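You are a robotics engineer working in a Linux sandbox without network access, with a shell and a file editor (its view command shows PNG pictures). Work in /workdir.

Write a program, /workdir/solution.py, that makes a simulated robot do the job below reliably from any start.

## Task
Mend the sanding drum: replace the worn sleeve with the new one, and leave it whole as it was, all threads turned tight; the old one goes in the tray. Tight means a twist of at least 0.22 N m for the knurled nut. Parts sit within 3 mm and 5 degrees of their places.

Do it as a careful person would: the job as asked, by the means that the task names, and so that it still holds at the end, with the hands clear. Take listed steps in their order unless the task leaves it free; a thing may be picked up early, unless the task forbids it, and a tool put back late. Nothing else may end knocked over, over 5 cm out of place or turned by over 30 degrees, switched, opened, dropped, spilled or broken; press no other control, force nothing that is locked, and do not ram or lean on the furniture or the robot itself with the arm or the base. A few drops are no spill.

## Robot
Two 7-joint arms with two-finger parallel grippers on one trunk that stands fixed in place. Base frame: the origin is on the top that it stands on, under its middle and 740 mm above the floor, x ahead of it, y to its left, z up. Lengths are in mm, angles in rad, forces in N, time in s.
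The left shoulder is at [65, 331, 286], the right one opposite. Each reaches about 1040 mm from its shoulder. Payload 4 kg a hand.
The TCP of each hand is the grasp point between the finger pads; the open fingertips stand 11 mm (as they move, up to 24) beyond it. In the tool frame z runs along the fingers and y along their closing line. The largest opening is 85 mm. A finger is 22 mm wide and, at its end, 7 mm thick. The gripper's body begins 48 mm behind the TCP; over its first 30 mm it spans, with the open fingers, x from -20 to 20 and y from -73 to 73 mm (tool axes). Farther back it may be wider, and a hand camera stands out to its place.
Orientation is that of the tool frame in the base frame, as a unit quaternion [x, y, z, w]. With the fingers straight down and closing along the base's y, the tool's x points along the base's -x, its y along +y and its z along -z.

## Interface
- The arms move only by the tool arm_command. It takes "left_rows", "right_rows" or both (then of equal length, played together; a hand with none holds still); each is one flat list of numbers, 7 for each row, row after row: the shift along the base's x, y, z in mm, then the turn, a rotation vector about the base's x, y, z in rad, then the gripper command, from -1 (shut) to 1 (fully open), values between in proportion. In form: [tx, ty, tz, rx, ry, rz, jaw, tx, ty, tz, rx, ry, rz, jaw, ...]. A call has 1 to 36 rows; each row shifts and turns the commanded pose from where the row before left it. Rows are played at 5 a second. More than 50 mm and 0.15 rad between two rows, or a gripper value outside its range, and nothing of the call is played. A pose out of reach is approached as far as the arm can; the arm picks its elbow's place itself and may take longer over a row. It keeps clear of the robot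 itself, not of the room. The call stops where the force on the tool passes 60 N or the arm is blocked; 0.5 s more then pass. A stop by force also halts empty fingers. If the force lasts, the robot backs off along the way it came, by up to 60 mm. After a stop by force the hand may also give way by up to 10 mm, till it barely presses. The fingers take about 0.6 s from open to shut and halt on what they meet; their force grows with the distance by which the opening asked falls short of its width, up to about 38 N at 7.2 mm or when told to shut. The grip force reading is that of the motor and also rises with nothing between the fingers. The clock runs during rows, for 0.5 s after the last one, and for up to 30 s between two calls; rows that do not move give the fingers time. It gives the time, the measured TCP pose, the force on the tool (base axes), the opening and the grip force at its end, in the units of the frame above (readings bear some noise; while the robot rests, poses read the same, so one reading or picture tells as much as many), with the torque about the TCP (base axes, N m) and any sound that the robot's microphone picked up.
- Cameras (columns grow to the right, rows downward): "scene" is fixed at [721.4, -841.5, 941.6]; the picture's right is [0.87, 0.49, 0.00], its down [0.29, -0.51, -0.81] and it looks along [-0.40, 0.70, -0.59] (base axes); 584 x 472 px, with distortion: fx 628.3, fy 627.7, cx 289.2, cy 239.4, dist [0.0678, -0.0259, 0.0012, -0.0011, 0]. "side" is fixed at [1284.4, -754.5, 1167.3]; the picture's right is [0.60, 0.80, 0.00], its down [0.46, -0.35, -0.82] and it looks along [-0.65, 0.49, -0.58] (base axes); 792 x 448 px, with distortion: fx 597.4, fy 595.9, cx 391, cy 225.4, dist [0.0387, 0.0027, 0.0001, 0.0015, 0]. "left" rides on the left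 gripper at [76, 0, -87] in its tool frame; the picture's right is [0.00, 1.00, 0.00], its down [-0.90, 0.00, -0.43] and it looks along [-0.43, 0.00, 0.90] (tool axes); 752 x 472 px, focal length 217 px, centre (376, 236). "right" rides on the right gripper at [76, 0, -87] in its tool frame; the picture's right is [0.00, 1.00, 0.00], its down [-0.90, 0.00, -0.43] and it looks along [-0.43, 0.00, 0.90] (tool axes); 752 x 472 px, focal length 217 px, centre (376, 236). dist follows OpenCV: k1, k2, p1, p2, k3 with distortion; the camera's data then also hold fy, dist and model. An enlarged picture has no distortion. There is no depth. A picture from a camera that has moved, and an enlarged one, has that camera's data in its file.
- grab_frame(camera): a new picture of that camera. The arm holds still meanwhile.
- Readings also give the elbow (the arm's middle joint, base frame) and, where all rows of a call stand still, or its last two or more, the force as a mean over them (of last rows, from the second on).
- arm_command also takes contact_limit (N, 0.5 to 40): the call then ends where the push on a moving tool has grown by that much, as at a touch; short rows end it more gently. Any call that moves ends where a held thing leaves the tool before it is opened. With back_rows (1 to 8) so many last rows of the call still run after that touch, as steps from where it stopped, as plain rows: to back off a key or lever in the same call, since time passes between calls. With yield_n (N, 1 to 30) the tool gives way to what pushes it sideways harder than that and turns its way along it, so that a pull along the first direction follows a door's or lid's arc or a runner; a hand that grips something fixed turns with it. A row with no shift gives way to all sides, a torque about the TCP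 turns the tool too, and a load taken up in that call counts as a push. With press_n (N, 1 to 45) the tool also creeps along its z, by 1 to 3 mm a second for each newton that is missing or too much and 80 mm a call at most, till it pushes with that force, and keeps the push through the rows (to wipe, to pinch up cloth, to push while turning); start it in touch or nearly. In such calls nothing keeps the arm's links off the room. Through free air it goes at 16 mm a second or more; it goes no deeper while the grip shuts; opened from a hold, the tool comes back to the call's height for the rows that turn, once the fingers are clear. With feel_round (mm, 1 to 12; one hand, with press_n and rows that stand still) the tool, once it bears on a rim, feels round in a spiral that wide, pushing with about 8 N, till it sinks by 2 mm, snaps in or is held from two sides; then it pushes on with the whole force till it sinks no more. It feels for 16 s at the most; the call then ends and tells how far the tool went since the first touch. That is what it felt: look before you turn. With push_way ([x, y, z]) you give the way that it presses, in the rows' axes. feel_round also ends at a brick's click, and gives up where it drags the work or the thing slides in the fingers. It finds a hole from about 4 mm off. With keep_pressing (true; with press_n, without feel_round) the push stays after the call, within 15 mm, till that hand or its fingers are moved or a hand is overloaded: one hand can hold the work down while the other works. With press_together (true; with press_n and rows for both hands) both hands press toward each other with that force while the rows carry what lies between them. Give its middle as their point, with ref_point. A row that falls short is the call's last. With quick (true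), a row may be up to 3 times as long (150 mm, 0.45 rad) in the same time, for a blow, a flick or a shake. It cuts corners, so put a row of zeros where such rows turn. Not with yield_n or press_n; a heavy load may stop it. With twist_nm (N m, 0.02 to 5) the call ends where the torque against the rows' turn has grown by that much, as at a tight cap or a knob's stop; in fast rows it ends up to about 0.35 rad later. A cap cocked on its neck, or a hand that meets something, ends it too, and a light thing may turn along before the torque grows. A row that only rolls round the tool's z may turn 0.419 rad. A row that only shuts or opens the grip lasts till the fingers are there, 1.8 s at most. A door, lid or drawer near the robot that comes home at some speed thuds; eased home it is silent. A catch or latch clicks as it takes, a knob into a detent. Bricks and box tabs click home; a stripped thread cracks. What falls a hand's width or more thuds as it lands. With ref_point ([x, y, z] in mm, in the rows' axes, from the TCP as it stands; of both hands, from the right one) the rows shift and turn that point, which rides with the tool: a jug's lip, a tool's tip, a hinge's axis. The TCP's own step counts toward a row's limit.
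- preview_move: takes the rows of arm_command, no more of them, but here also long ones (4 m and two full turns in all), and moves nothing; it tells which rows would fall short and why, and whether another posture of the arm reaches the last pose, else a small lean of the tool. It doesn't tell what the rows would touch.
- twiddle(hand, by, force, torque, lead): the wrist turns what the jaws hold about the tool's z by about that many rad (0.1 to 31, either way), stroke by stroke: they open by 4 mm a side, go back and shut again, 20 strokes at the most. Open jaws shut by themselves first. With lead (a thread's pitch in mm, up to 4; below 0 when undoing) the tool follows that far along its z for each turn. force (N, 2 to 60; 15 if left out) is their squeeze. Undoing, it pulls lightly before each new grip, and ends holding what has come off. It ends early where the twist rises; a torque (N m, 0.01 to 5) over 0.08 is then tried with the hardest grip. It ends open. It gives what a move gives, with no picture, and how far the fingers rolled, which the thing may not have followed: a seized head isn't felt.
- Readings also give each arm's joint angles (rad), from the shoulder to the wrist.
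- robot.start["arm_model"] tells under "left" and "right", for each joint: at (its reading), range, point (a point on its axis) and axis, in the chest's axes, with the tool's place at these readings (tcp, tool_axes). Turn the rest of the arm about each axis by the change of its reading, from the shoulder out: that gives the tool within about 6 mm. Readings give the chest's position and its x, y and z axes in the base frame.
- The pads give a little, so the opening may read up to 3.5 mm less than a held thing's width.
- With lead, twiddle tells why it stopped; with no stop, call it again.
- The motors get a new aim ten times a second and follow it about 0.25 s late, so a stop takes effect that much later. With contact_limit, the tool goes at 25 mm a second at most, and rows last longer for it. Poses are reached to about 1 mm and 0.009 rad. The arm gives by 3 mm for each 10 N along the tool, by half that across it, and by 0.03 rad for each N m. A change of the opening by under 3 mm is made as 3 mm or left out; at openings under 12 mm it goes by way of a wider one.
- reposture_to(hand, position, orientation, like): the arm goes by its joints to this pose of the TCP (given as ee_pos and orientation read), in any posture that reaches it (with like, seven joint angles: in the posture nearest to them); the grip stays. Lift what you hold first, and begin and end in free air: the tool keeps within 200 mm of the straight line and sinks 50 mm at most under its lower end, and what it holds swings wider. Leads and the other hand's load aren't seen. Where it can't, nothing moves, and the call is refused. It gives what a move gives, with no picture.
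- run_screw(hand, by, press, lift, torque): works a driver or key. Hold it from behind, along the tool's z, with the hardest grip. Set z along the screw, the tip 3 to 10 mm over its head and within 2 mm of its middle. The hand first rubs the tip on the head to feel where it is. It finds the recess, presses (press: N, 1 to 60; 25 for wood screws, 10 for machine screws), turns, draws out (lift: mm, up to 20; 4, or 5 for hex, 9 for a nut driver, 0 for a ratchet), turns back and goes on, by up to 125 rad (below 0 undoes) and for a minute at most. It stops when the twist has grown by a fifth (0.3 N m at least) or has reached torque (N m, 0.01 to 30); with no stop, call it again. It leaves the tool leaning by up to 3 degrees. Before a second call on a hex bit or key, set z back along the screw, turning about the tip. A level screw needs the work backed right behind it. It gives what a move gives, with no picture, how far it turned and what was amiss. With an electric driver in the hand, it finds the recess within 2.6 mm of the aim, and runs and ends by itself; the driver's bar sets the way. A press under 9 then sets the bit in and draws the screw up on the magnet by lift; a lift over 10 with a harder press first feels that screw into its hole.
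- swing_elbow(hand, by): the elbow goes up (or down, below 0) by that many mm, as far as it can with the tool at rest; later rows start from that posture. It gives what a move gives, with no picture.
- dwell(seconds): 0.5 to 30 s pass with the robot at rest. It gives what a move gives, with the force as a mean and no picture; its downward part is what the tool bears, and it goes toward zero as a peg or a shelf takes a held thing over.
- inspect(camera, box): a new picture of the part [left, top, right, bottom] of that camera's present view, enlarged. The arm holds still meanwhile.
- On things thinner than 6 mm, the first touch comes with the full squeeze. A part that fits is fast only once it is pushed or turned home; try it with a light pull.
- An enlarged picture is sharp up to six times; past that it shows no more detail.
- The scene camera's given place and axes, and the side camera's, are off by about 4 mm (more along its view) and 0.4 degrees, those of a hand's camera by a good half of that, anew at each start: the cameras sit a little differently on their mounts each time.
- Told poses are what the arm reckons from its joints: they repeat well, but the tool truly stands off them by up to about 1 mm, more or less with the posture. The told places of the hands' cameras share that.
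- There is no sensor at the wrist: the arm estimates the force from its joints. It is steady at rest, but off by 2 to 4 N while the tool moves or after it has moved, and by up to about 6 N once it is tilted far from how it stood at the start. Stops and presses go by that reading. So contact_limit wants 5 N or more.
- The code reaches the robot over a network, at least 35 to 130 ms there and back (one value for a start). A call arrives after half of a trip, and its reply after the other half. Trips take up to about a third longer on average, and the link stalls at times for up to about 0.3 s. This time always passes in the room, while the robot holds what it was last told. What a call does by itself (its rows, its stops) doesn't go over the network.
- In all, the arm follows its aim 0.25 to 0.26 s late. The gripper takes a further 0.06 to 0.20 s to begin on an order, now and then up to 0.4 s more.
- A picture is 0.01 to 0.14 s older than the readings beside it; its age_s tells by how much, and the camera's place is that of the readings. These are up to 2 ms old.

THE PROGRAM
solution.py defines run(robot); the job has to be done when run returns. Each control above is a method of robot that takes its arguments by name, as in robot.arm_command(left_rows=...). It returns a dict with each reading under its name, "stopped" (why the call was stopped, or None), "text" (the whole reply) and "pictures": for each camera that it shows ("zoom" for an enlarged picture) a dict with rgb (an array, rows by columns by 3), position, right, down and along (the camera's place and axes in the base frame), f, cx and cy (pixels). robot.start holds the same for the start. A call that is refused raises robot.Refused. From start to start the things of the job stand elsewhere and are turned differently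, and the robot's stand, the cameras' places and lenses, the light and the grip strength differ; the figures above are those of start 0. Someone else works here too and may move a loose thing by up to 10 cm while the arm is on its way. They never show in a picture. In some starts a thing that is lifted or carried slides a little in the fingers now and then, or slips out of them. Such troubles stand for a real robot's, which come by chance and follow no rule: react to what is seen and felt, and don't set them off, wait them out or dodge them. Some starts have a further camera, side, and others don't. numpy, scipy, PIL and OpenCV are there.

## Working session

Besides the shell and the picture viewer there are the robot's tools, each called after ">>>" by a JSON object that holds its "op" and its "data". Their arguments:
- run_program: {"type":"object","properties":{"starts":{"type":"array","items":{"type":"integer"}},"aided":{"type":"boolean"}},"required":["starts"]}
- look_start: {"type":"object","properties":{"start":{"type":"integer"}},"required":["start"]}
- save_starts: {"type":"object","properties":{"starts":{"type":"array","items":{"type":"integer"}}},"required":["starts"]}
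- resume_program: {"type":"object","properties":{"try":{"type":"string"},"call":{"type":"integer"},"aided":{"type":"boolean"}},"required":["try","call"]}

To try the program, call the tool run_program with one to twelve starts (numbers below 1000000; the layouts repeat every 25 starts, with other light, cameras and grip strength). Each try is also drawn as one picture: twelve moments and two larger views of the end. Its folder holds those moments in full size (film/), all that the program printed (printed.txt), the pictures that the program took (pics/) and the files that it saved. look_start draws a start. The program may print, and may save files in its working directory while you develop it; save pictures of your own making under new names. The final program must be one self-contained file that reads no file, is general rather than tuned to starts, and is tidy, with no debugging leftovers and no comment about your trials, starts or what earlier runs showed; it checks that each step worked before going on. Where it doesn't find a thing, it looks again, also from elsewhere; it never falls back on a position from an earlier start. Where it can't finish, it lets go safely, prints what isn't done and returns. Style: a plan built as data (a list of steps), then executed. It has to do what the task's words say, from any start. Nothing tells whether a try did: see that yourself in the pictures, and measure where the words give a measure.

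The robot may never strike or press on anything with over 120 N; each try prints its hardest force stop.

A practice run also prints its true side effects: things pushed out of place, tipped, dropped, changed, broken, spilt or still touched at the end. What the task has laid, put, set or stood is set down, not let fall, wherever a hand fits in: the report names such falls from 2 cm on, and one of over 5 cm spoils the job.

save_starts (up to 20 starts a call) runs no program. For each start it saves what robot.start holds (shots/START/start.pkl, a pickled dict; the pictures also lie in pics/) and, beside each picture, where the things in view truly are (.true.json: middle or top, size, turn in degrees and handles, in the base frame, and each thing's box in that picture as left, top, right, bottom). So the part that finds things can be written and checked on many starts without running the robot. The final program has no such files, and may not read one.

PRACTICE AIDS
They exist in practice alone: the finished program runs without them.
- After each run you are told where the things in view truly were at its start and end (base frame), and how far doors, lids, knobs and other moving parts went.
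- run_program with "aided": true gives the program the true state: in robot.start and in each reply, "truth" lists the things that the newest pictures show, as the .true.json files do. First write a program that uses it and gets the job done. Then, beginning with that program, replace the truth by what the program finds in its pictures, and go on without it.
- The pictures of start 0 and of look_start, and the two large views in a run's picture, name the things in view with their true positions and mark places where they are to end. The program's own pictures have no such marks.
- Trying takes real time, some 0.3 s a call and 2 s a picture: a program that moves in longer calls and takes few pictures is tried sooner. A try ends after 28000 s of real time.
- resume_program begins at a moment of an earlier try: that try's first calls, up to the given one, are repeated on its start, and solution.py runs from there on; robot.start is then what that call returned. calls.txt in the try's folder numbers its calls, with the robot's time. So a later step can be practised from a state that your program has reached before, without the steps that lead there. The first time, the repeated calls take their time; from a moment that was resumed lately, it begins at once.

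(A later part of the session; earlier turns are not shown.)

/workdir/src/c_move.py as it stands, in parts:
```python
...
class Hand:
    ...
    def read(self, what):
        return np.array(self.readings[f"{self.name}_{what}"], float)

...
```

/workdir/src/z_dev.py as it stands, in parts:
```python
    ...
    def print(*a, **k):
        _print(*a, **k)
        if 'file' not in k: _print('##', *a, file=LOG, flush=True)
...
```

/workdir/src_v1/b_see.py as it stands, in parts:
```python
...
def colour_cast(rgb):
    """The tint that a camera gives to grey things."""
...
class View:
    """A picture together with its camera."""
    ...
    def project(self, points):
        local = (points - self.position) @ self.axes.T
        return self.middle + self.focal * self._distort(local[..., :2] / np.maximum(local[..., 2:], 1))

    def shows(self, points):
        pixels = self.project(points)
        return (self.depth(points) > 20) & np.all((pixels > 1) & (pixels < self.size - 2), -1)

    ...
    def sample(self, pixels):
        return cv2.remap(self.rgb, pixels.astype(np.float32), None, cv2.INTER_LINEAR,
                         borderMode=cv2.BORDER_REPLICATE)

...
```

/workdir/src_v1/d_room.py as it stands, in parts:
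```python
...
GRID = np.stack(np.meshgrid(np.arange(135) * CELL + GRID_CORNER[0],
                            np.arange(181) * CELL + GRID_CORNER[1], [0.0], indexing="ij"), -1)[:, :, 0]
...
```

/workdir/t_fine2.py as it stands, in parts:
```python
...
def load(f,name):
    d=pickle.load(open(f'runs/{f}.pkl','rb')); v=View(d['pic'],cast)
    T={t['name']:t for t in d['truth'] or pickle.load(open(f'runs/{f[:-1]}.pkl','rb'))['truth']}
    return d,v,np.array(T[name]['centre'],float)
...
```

View /workdir/v/m.png

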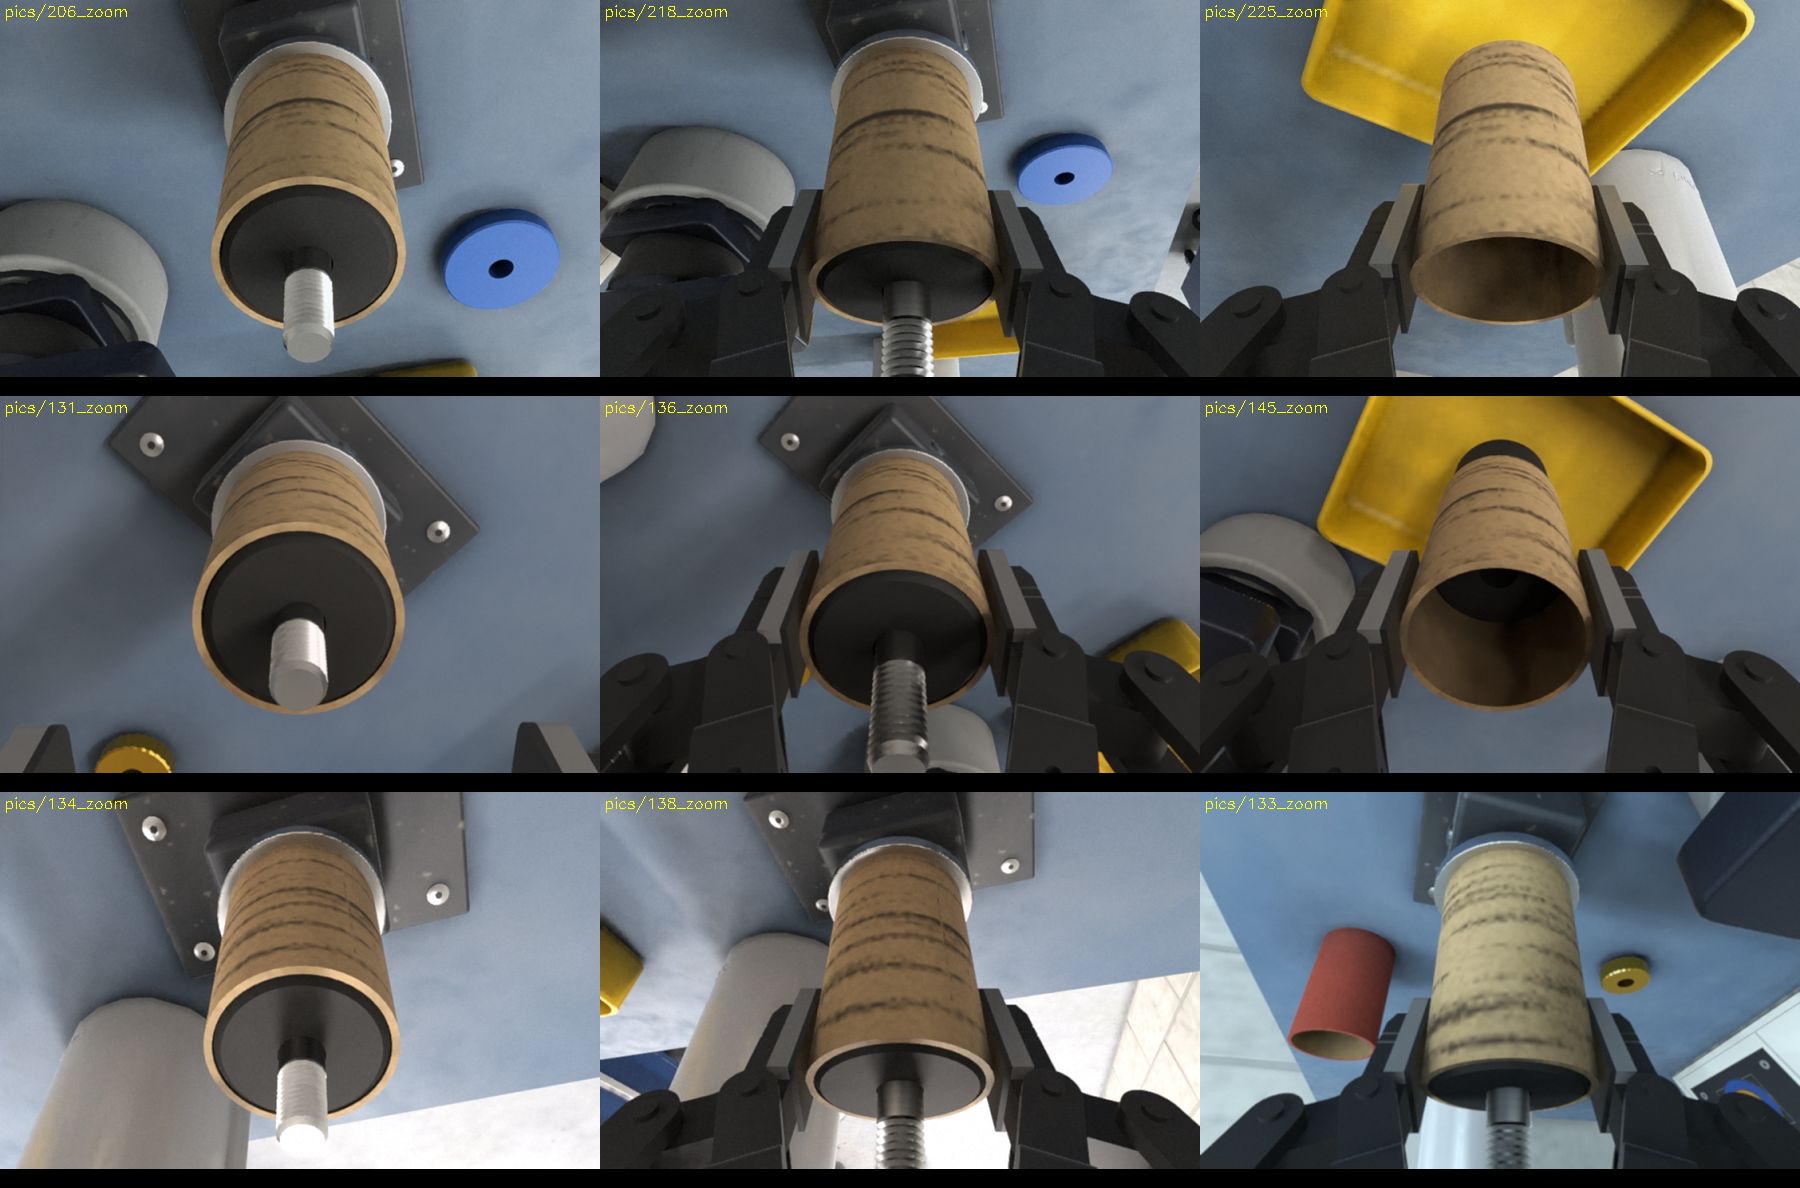

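```bash
cd /workdir && grep -n " 220.0 s\| 219.[0-9] s\| 221.[0-9] s" runs/019_start13/calls.txt; grep -n " 226.[0-9] s" runs/019_start7/calls.txt; cat > solution.py <<'E'
import numpy as np
def run(robot):
    h='right'
    def go(rows,op,**k):
        r=robot.arm_command(**{h+'_rows':[float(v) for d in rows for v in (*d,0,0,0,op/42.5-1)]},**k)
        print(op,r[h+'_ee_pos'],'w',r[h+'_width'],'g',r[h+'_gripper_force'],r[h+'_contact_force'],r['stopped'])
        return r
    def truth():
        r=robot.inspect(camera=h,box=[250,180,500,400])
        print('    ',[(t['name'],t['centre']) for t in r['truth'] if t['name'] in('rubber core','worn sleeve')])
    for op in (51,50,49,48,47,46):
        go([(0,0,0)]*2,op)
        go([(0,0,10)]*3,op)
        truth()
        go([(0,0,-10)]*3,op)
        go([(0,0,0)],74)
E
```

```text
108:108 220.0 s arm_command
109:109 221.8 s arm_command
110:110 221.8 s inspect
128:128 226.2 s arm_command
```

>>> {"op": "resume_program", "data": {"try": "019_start13", "call": 108, "aided": true}}

```text
start 13: the program ran to its end; ended at 250 s after 30 calls; force stops 0; side effects: none; picture: runs/020_start13/film.png
truly, at the start (base frame, mm): new sleeve middle [93.0, 91.0, 37.0], turned 18.0 degrees; guide ring middle [49.0, 191.0, 139.0], turned -135.0 degrees; knurled nut middle [49.0, 191.0, 153.0], turned -135.0 degrees; worn sleeve middle [49.0, 191.0, 95.0], turned -135.0 degrees; tray top [247.0, 375.0, 4.0], turned -135.0 degrees; leaflet middle [328.0, 43.0, 133.0], turned -135.0 degrees; tray middle [247.0, 375.0, 20.0], turned -135.0 degrees
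truly, at the end (base frame, mm): rubber core middle [50.0, 191.0, 96.0], turned -133.0 degrees; new sleeve middle [93.0, 91.0, 37.0], turned 18.0 degrees; guide ring middle [179.0, 120.0, 6.0], turned -75.0 degrees; knurled nut middle [199.0, 200.0, 9.0], turned -128.0 degrees; worn sleeve middle [50.0, 191.0, 95.0], turned -137.0 degrees; tray top [247.0, 375.0, 4.0], turned -135.0 degrees; tray middle [247.0, 375.0, 20.0], turned -135.0 degrees; leaflet middle [328.0, 43.0, 133.0], turned -135.0 degrees
51 [49.9, 190.5, 122.9] w 51.1 g 0.2 [-0.7, 0.9, 0.9] None
51 [50.1, 190.1, 153.3] w 51.1 g 1.0 [0.1, 0.6, -1.7] None
     [('rubber core', [50.0, 191.0, 96.0]), ('worn sleeve', [50.0, 191.0, 125.0])]
51 [49.8, 190.6, 123.5] w 51.1 g 1.0 [0.4, 0.8, 1.4] None
74 [49.8, 190.6, 123.3] w 74.0 g 0.1 [0.8, 0.7, 0.5] None
50 [49.8, 190.6, 123.3] w 50.8 g 2.4 [0.6, 0.7, 0.7] None
50 [50.3, 190.4, 153.3] w 50.8 g 2.3 [-0.5, 0.3, -3.0] None
     [('rubber core', [50.0, 191.0, 96.0]), ('worn sleeve', [50.0, 191.0, 125.0])]
50 [50.1, 190.5, 123.1] w 50.8 g 2.3 [-0.5, 1.6, 0.7] None
74 [50.1, 190.5, 123.0] w 74.9 g 0.0 [-0.3, 1.5, 0.3] None
49 [50.1, 190.5, 123.1] w 50.8 g 5.1 [-0.4, 1.7, 0.3] None
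49 [49.9, 190.6, 153.7] w 50.8 g 5.4 [-0.1, 1.6, -2.6] None
     [('rubber core', [50.0, 191.0, 96.0]), ('worn sleeve', [50.0, 191.0, 125.0])]
49 [50.3, 190.3, 123.5] w 50.8 g 5.6 [0.0, 2.0, -0.7] None
74 [50.3, 190.4, 123.5] w 74.3 g 0.1 [0.9, 0.7, 0.5] None
48 [50.3, 190.4, 123.7] w 50.4 g 10.6 [0.7, 0.5, 0.9] None
48 [50.2, 190.2, 153.6] w 50.4 g 11.4 [-0.4, 0.7, -2.4] None
     [('rubber core', [50.0, 191.0, 96.0]), ('worn sleeve', [50.0, 191.0, 125.0])]
48 [50.4, 190.3, 123.4] w 50.4 g 11.0 [-0.7, 1.0, 0.8] None
74 [50.5, 190.1, 123.4] w 74.9 g 0.0 [-0.4, 1.8, -1.2] None
47 [50.5, 190.2, 123.5] w 50.0 g 12.8 [-1.1, 1.7, -0.6] None
47 [50.5, 190.1, 153.8] w 50.0 g 12.7 [-0.1, 0.9, -3.2] None
     [('rubber core', [50.0, 191.0, 96.0]), ('worn sleeve', [50.0, 191.0, 125.0])]
47 [50.4, 190.5, 123.4] w 50.0 g 12.2 [-0.4, 1.1, 1.1] None
74 [50.4, 190.5, 123.4] w 74.3 g 0.0 [0.0, 1.1, 0.6] None
46 [50.1, 190.5, 123.7] w 49.7 g 17.1 [-0.3, 1.1, 0.9] None
46 [50.2, 190.4, 154.1] w 49.7 g 16.7 [-0.9, 0.9, -2.9] None
     [('rubber core', [50.0, 191.0, 96.0]), ('worn sleeve', [50.0, 191.0, 125.0])]
46 [50.4, 190.1, 123.7] w 49.7 g 17.0 [-0.6, 1.4, 0.0] None
74 [50.4, 190.1, 123.6] w 74.9 g 0.1 [-0.6, 1.3, -0.8] None
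```

```bash
cd /workdir && awk '/Done: undo the nut/{f=1} f{print; n++} n>62{exit}' runs/019_start3/log.txt | cut -c1-200
```

```text
## Done: undo the nut.
  > free_place nut
  < free_place [180.  -20.    8.5] cpu 0.1
  69 t=147.7 arm_com l p=[ 100.8 -128.8  246.1] yaw=57 tilt=0.1 w=35.7 g=29.9 F=[-0.7, 0.1, -0.7] Tz=0.05 j3=0.7  
  70 t=150.3 repostu l p=[180.  -19.7 244.8] yaw=60 tilt=0.1 w=35.7 g=29.4 F=[0.0, -0.1, -0.1] Tz=0.23 j3=-0.0  
  71 grab_frame left [('knurled nut', [180.0, -20.0, 226.0], 0)]
        spot red in 1: None None score=0.00
  72 t=152.2 arm_com l p=[179.3 -20.2  71. ] yaw=60 tilt=0.1 w=35.7 g=30.0 F=[-0.3, 0.7, 0.2] Tz=0.02 j3=0.0  
  > measure_hold
  73 inspect left [('knurled nut', [180.0, -20.0, 52.0], 0)]
        fit nut: [180.36 -19.86  50.5 ] d=[ 1.03  0.32 -3.  ] tilt=[1.32 1.09] share=0.98
        fit nut's bore: [180.48 -19.67  51.07] d=[0.12 0.19 0.57] tilt=[0.88 0.69] share=1.00
  < measure_hold (array([ 0.57,  0.73, 17.56]), array([0.78, 0.48])) cpu 0.0
  74 t=153.1 arm_com l p=[178.9 -20.5  71.3] yaw=60 tilt=1.1 w=35.7 g=29.4 F=[-1.3, 0.8, -0.8] Tz=0.07 j3=0.0  
  75 t=156.3 arm_com l p=[178.9 -20.7  27.5] yaw=60 tilt=0.9 w=35.7 g=29.4 F=[-1.3, 0.6, 1.1] Tz=0.07 j3=0.0 {'contact_limit': 7.0} ["stopped in row 14 (left hand): the force on the tool changed by as
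  76 t=157.3 arm_com l p=[178.9 -20.7  27.5] yaw=60 tilt=0.9 w=49.8 g=0.0 F=[-1.1, 0.3, 0.6] Tz=0.08 j3=0.0  
  77 t=158.7 arm_com l p=[179.1 -20.2  72.7] yaw=60 tilt=0.9 w=49.8 g=0.1 F=[0.1, 0.8, -0.2] Tz=0.05 j3=0.0  
  78 inspect left [('knurled nut', [179.0, -20.0, 9.0], 0)]
        fit nut: [180.39 -19.1    8.55] d=[0.39 0.9  0.05] tilt=[0. 0.] share=1.00
## Done: set the nut aside.
  > whereabouts ring
  < whereabouts (array([ 100.8 , -129.05,  139.  ]), array([0., 0., 1.])) cpu 0.0
  > free_place ring
  < free_place [ 180. -240.    6.] cpu 0.2
  > plan_grip ring
  < plan_grip (np.float64(0.8575877905393441), np.float64(0.0), np.float64(59.99999999999999)) cpu 0.0
  79 t=160.2 arm_com l p=[179.2 -20.3  72.3] yaw=60 tilt=0.9 w=74.9 g=0.1 F=[0.0, 0.7, -0.3] Tz=0.06 j3=0.0  
  80 t=161.8 arm_com l p=[178.6 -19.7 205.9] yaw=60 tilt=0.9 w=74.9 g=0.1 F=[0.3, 0.3, -1.0] Tz=-0.02 j3=0.0  
  81 t=163.5 repostu l p=[ 100.6 -128.6  205.1] yaw=60 tilt=0.1 w=74.9 g=0.1 F=[-0.5, -0.1, 0.8] Tz=0.02 j3=-0.0  
  82 inspect left 
        fit ring: [ 100.58 -129.22  138.91] d=[-0.22 -0.17 -0.09] tilt=[-0. -0.] share=1.00
  83 t=164.3 arm_com l p=[ 100.5 -128.6  204.8] yaw=60 tilt=0.1 w=74.9 g=0.1 F=[-0.4, -0.1, 0.7] Tz=0.03 j3=-0.0  
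  84 t=166.9 arm_com l p=[ 100.4 -129.   155.4] yaw=60 tilt=0.1 w=74.9 g=0.1 F=[-0.1, -0.4, -0.2] Tz=0.0 j3=0.0 {'contact_limit': 9} 
  85 t=168.6 arm_com l p=[ 100.5 -128.8  156.2] yaw=60 tilt=0.3 w=58.1 g=29.7 F=[0.3, -0.3, -0.1] Tz=0.12 j3=0.0  
  > lift ring
  86 inspect left 
        fit ring: [ 100.74 -129.35  138.7 ] d=[ 0.35 -0.24 -0.21] tilt=[-0.35 -0.29] share=0.98
  87 t=170.1 arm_com l p=[ 100.3 -129.3  201.8] yaw=60 tilt=0.3 w=58.1 g=29.6 F=[0.3, 0.7, -0.8] Tz=-0.05 j3=0.0  
  < lift (array([-0.37,  0.  , 17.29]), array([0.14, 0.  ]), 'bias', array([-0.03,  0.  ,  0.21, -0.01,  0.  ,  0.  ])) cpu 0.0
  > free_place ring
  < free_place [ 180. -240.    6.] cpu 0.2
  88 t=171.3 arm_com l p=[ 100.6 -129.   245.6] yaw=60 tilt=0.3 w=58.1 g=30.0 F=[-0.9, -0.1, -1.5] Tz=0.08 j3=0.0  
  89 t=173.3 repostu l p=[ 180.  -240.3  245. ] yaw=75 tilt=0.0 w=58.1 g=29.3 F=[-1.3, 0.0, 0.1] Tz=0.19 j3=0.0  
  90 grab_frame left [('rubber core', [100.0, -130.0, 96.0], 0), ('guide ring', [180.0, -241.0, 228.0], 0)]
        spot yellow in 1: None None score=0.00
        spot red in 1: None None score=0.00
        spot brass in 1: [299.94 -80.28   8.55] [0. 0. 1.] score=0.72
## Setback while trying to set the ring aside: the nut moved.
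  > recover
  91 t=174.3 arm_com l p=[ 180.  -239.8  250. ] yaw=75 tilt=0.1 w=58.1 g=29.7 F=[-1.0, 1.3, -1.0] Tz=0.18 j3=0.0  
  > free_place ring
  < free_place [180. -20.   6.] cpu 0.2
  92 t=176.4 repostu l p=[ 180.5 -129.3  250.5] yaw=75 tilt=0.1 w=58.1 g=29.2 F=[0.4, -0.3, -0.3] Tz=0.12 j3=0.0  
  93 t=178.0 repostu l p=[180.3 -19.5 250.2] yaw=75 tilt=0.2 w=58.1 g=29.6 F=[-1.2, 0.0, 0.1] Tz=0.17 j3=0.0  
  94 t=178.8 arm_com l p=[180.4 -20.  244.7] yaw=75 tilt=0.2 w=58.1 g=29.7 F=[-0.5, -0.1, 0.9] Tz=0.13 j3=0.0  
  95 grab_frame left [('guide ring', [180.0, -21.0, 228.0], 0)]
        spot red in 1: [ 193.5  -425.78   37.  ] [0. 0. 1.] score=0.55
        spot brass in 1: [ 298.6  -123.84    8.55] [0. 0. 1.] score=0.61
  96 t=180.8 arm_com l p=[180.  -20.2  67.9] yaw=75 tilt=0.2 w=58.1 g=29.8 F=[-0.1, 0.1, 0.5] Tz=0.01 j3=0.0  
  > measure_hold
  97 inspect left [('guide ring', [180.0, -21.0, 51.0], 0)]
        fit ring: [180.5  -20.42  51.08] d=[0.59 0.09 0.47] tilt=[ 0.57 -0.45] share=0.97
  < measure_hold (array([-0.1 ,  0.55, 16.61]), array([0.31, 0.65])) cpu 0.0
```

View /workdir/runs/019_start3/film.png

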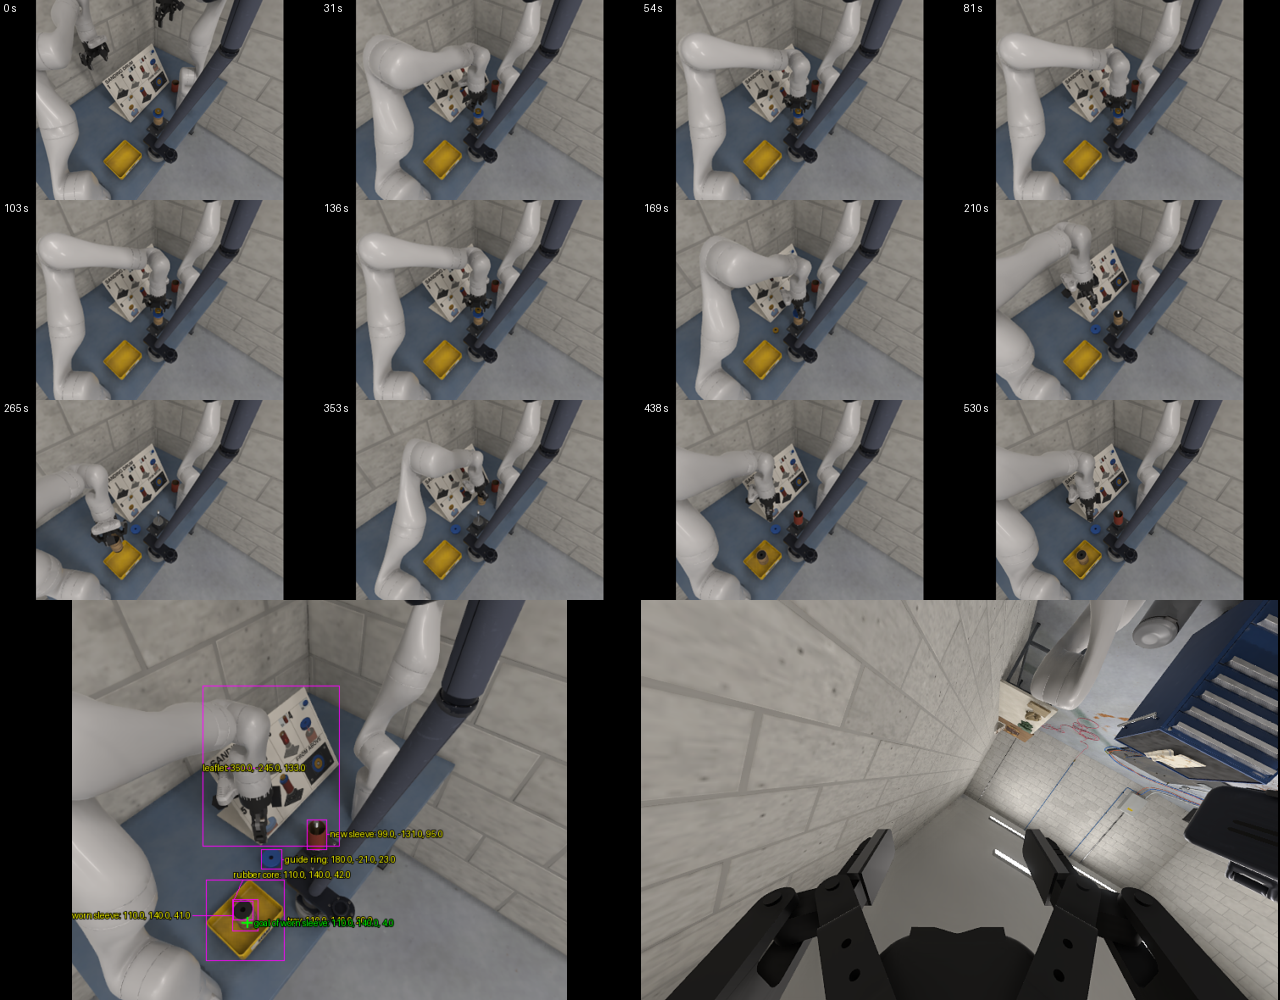

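```bash
cd /workdir && cat > /tmp/c.py <<'E'
exec(open('/workdir/dv.py').read())
# bench colour in hand cameras near the drum, worn colour in zooms
for s in range(30):
    st=pickle.load(open(f'shots/{s}/start.pkl','rb'))
    tr={}
    for f in glob.glob(f'shots/{s}/pics/*.true.json'):
        j=json.load(open(f)); j=j if isinstance(j,list) else j.get('things',j)
        for t in j:
            if 'centre' in t: tr[t['name']]=np.array(t['centre'])
    d=tr.get('guide ring'); t=tr.get('tray')
    out=[]
    for cam in ('left','right','scene'):
        p=st['pictures'][cam]; v=View(p,colour_cast(p['rgb']))
        pts=GRID.reshape(-1,3); r=np.linalg.norm(pts[:,:2]-d[:2],axis=1); pts=pts[(r>80)&(r<170)]
        pts=pts[v.shows(pts)]
        if len(pts)<100: out.append('-'); continue
        hsv=cv2.cvtColor(v.sample(v.project(pts)[None]),cv2.COLOR_RGB2HSV)[0]
        m=(hsv[:,0]>170)&(hsv[:,0]<250)&(hsv[:,1]>0.12)&(hsv[:,2]>0.12)
        if m.sum()<60: out.append('-'); continue
        q=np.percentile(hsv[m],[5,50,95],axis=0)
        out.append(f"{cam} h{q[:,0].round()} s{q[:,1].round(2)} v{q[:,2].round(2)}")
    print(s,*out)
E
python /tmp/c.py
```

```text
0 left h[212. 214. 217.] s[0.22 0.26 0.29] v[0.31 0.41 0.49] right h[210. 213. 216.] s[0.2  0.24 0.27] v[0.32 0.38 0.42] scene h[211. 214. 218.] s[0.22 0.28 0.32] v[0.32 0.42 0.48]
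1 left h[211. 214. 216.] s[0.21 0.25 0.28] v[0.28 0.38 0.41] right h[210. 212. 214.] s[0.2  0.23 0.25] v[0.31 0.34 0.36] scene h[212. 214. 216.] s[0.25 0.3  0.33] v[0.25 0.34 0.37]
2 left h[213. 214. 216.] s[0.21 0.26 0.29] v[0.36 0.44 0.49] right h[211. 213. 216.] s[0.19 0.23 0.26] v[0.33 0.38 0.43] scene h[213. 214. 216.] s[0.25 0.29 0.32] v[0.31 0.37 0.45]
3 - right h[214. 216. 221.] s[0.21 0.25 0.49] v[0.33 0.43 0.52] scene h[212. 214. 227.] s[0.19 0.26 0.31] v[0.14 0.34 0.41]
4 left h[211. 213. 220.] s[0.18 0.21 0.49] v[0.32 0.42 0.48] right h[209. 213. 217.] s[0.2  0.23 0.26] v[0.32 0.38 0.41] scene h[212. 214. 218.] s[0.24 0.27 0.31] v[0.34 0.42 0.49]
5 left h[213. 214. 217.] s[0.24 0.27 0.3 ] v[0.44 0.5  0.55] right h[212. 213. 214.] s[0.21 0.24 0.26] v[0.39 0.43 0.47] scene h[211. 213. 220.] s[0.21 0.26 0.31] v[0.18 0.36 0.41]
6 left h[212. 215. 217.] s[0.24 0.28 0.3 ] v[0.29 0.35 0.38] right h[211. 213. 214.] s[0.2  0.23 0.26] v[0.34 0.38 0.42] scene h[212. 214. 221.] s[0.21 0.28 0.32] v[0.17 0.38 0.44]
7 left h[213. 215. 216.] s[0.24 0.27 0.31] v[0.33 0.38 0.42] right h[212. 213. 215.] s[0.22 0.26 0.29] v[0.31 0.4  0.43] scene h[212. 215. 222.] s[0.21 0.28 0.32] v[0.24 0.39 0.45]
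8 left h[214. 215. 216.] s[0.25 0.28 0.31] v[0.38 0.44 0.47] right h[212. 213. 214.] s[0.2  0.24 0.26] v[0.4  0.45 0.47] scene h[213. 215. 216.] s[0.24 0.29 0.32] v[0.29 0.41 0.45]
9 left h[212. 215. 219.] s[0.23 0.27 0.3 ] v[0.36 0.47 0.52] right h[212. 213. 215.] s[0.21 0.24 0.27] v[0.41 0.48 0.52] scene h[213. 215. 228.] s[0.17 0.25 0.29] v[0.21 0.43 0.51]
10 left h[213. 215. 216.] s[0.24 0.27 0.29] v[0.24 0.32 0.34] right h[213. 216. 219.] s[0.21 0.25 0.29] v[0.33 0.42 0.46] scene h[213. 215. 225.] s[0.21 0.28 0.33] v[0.16 0.35 0.41]
11 left h[214. 215. 216.] s[0.25 0.27 0.3 ] v[0.43 0.49 0.52] right h[211. 213. 214.] s[0.2  0.23 0.26] v[0.42 0.5  0.52] scene h[211. 213. 217.] s[0.2  0.26 0.3 ] v[0.28 0.39 0.46]
12 left h[213. 215. 218.] s[0.23 0.26 0.3 ] v[0.4  0.56 0.61] right h[213. 214. 215.] s[0.22 0.25 0.28] v[0.42 0.53 0.57] scene h[213. 215. 220.] s[0.24 0.29 0.33] v[0.3  0.43 0.46]
13 left h[212. 213. 215.] s[0.22 0.25 0.28] v[0.18 0.25 0.31] right h[212. 215. 218.] s[0.2  0.26 0.29] v[0.27 0.31 0.42] scene h[213. 214. 217.] s[0.2  0.24 0.27] v[0.2  0.31 0.38]
14 left h[214. 215. 216.] s[0.24 0.28 0.3 ] v[0.25 0.36 0.38] right h[214. 216. 217.] s[0.24 0.26 0.3 ] v[0.31 0.43 0.46] scene h[213. 215. 227.] s[0.2  0.28 0.36] v[0.14 0.34 0.43]
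15 left h[213. 215. 217.] s[0.24 0.27 0.3 ] v[0.34 0.39 0.42] right h[211. 213. 215.] s[0.2  0.23 0.27] v[0.39 0.42 0.46] scene h[212. 215. 220.] s[0.23 0.28 0.33] v[0.25 0.35 0.4 ]
16 left h[212. 214. 216.] s[0.22 0.25 0.27] v[0.35 0.42 0.46] right h[210. 212. 214.] s[0.2  0.23 0.26] v[0.32 0.38 0.4 ] scene h[213. 214. 216.] s[0.24 0.28 0.31] v[0.28 0.38 0.42]
17 left h[213. 214. 216.] s[0.24 0.27 0.3 ] v[0.41 0.45 0.49] right h[211. 213. 214.] s[0.21 0.23 0.26] v[0.38 0.41 0.44] scene h[212. 213. 219.] s[0.22 0.28 0.33] v[0.21 0.35 0.39]
18 left h[212. 215. 218.] s[0.23 0.27 0.3 ] v[0.36 0.42 0.45] right h[212. 213. 215.] s[0.21 0.24 0.27] v[0.35 0.39 0.41] scene h[211. 213. 219.] s[0.24 0.28 0.38] v[0.23 0.32 0.35]
19 left h[211. 213. 215.] s[0.2  0.22 0.25] v[0.35 0.39 0.41] right h[210. 212. 215.] s[0.19 0.22 0.25] v[0.39 0.46 0.49] scene h[212. 214. 216.] s[0.23 0.28 0.31] v[0.27 0.35 0.38]
20 left h[213. 215. 217.] s[0.24 0.26 0.28] v[0.31 0.39 0.42] right h[214. 215. 217.] s[0.23 0.26 0.29] v[0.43 0.55 0.58] scene h[213. 214. 225.] s[0.2  0.28 0.33] v[0.15 0.39 0.47]
21 left h[213. 215. 218.] s[0.24 0.27 0.31] v[0.36 0.47 0.51] right h[211. 213. 216.] s[0.2  0.24 0.26] v[0.35 0.42 0.45] scene h[212. 215. 217.] s[0.22 0.29 0.32] v[0.29 0.39 0.43]
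22 left h[212. 215. 220.] s[0.24 0.27 0.64] v[0.29 0.35 0.39] right h[211. 213. 214.] s[0.19 0.23 0.26] v[0.35 0.38 0.43] scene h[211. 214. 218.] s[0.2  0.27 0.31] v[0.22 0.34 0.39]
23 left h[212. 214. 217.] s[0.2  0.23 0.26] v[0.42 0.45 0.49] right h[211. 213. 215.] s[0.19 0.21 0.24] v[0.38 0.41 0.45] scene h[210. 214. 225.] s[0.17 0.26 0.3 ] v[0.13 0.35 0.4 ]
24 left h[213. 215. 217.] s[0.22 0.27 0.3 ] v[0.4  0.48 0.52] right h[212. 213. 216.] s[0.2  0.24 0.27] v[0.33 0.41 0.44] scene h[210. 214. 221.] s[0.2  0.28 0.36] v[0.14 0.35 0.43]
25 left h[212. 214. 220.] s[0.19 0.23 0.29] v[0.34 0.43 0.47] right h[211. 212. 214.] s[0.18 0.22 0.25] v[0.34 0.38 0.42] scene h[210. 213. 219.] s[0.22 0.26 0.31] v[0.24 0.32 0.36]
26 left h[212. 214. 217.] s[0.23 0.27 0.29] v[0.43 0.49 0.52] right h[211. 213. 214.] s[0.21 0.23 0.26] v[0.39 0.43 0.45] scene h[213. 214. 216.] s[0.26 0.29 0.32] v[0.28 0.36 0.4 ]
27 left h[214. 215. 221.] s[0.23 0.27 0.3 ] v[0.39 0.52 0.57] right h[211. 213. 216.] s[0.2  0.24 0.26] v[0.31 0.38 0.41] scene h[213. 215. 217.] s[0.25 0.29 0.32] v[0.31 0.4  0.46]
28 - right h[213. 216. 218.] s[0.22 0.25 0.29] v[0.34 0.43 0.47] scene h[213. 215. 227.] s[0.2  0.27 0.31] v[0.14 0.34 0.42]
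29 left h[210. 213. 219.] s[0.19 0.23 0.27] v[0.29 0.36 0.4 ] right h[210. 213. 217.] s[0.18 0.23 0.26] v[0.35 0.39 0.42] scene h[211. 214. 217.] s[0.24 0.28 0.31] v[0.31 0.38 0.42]
```

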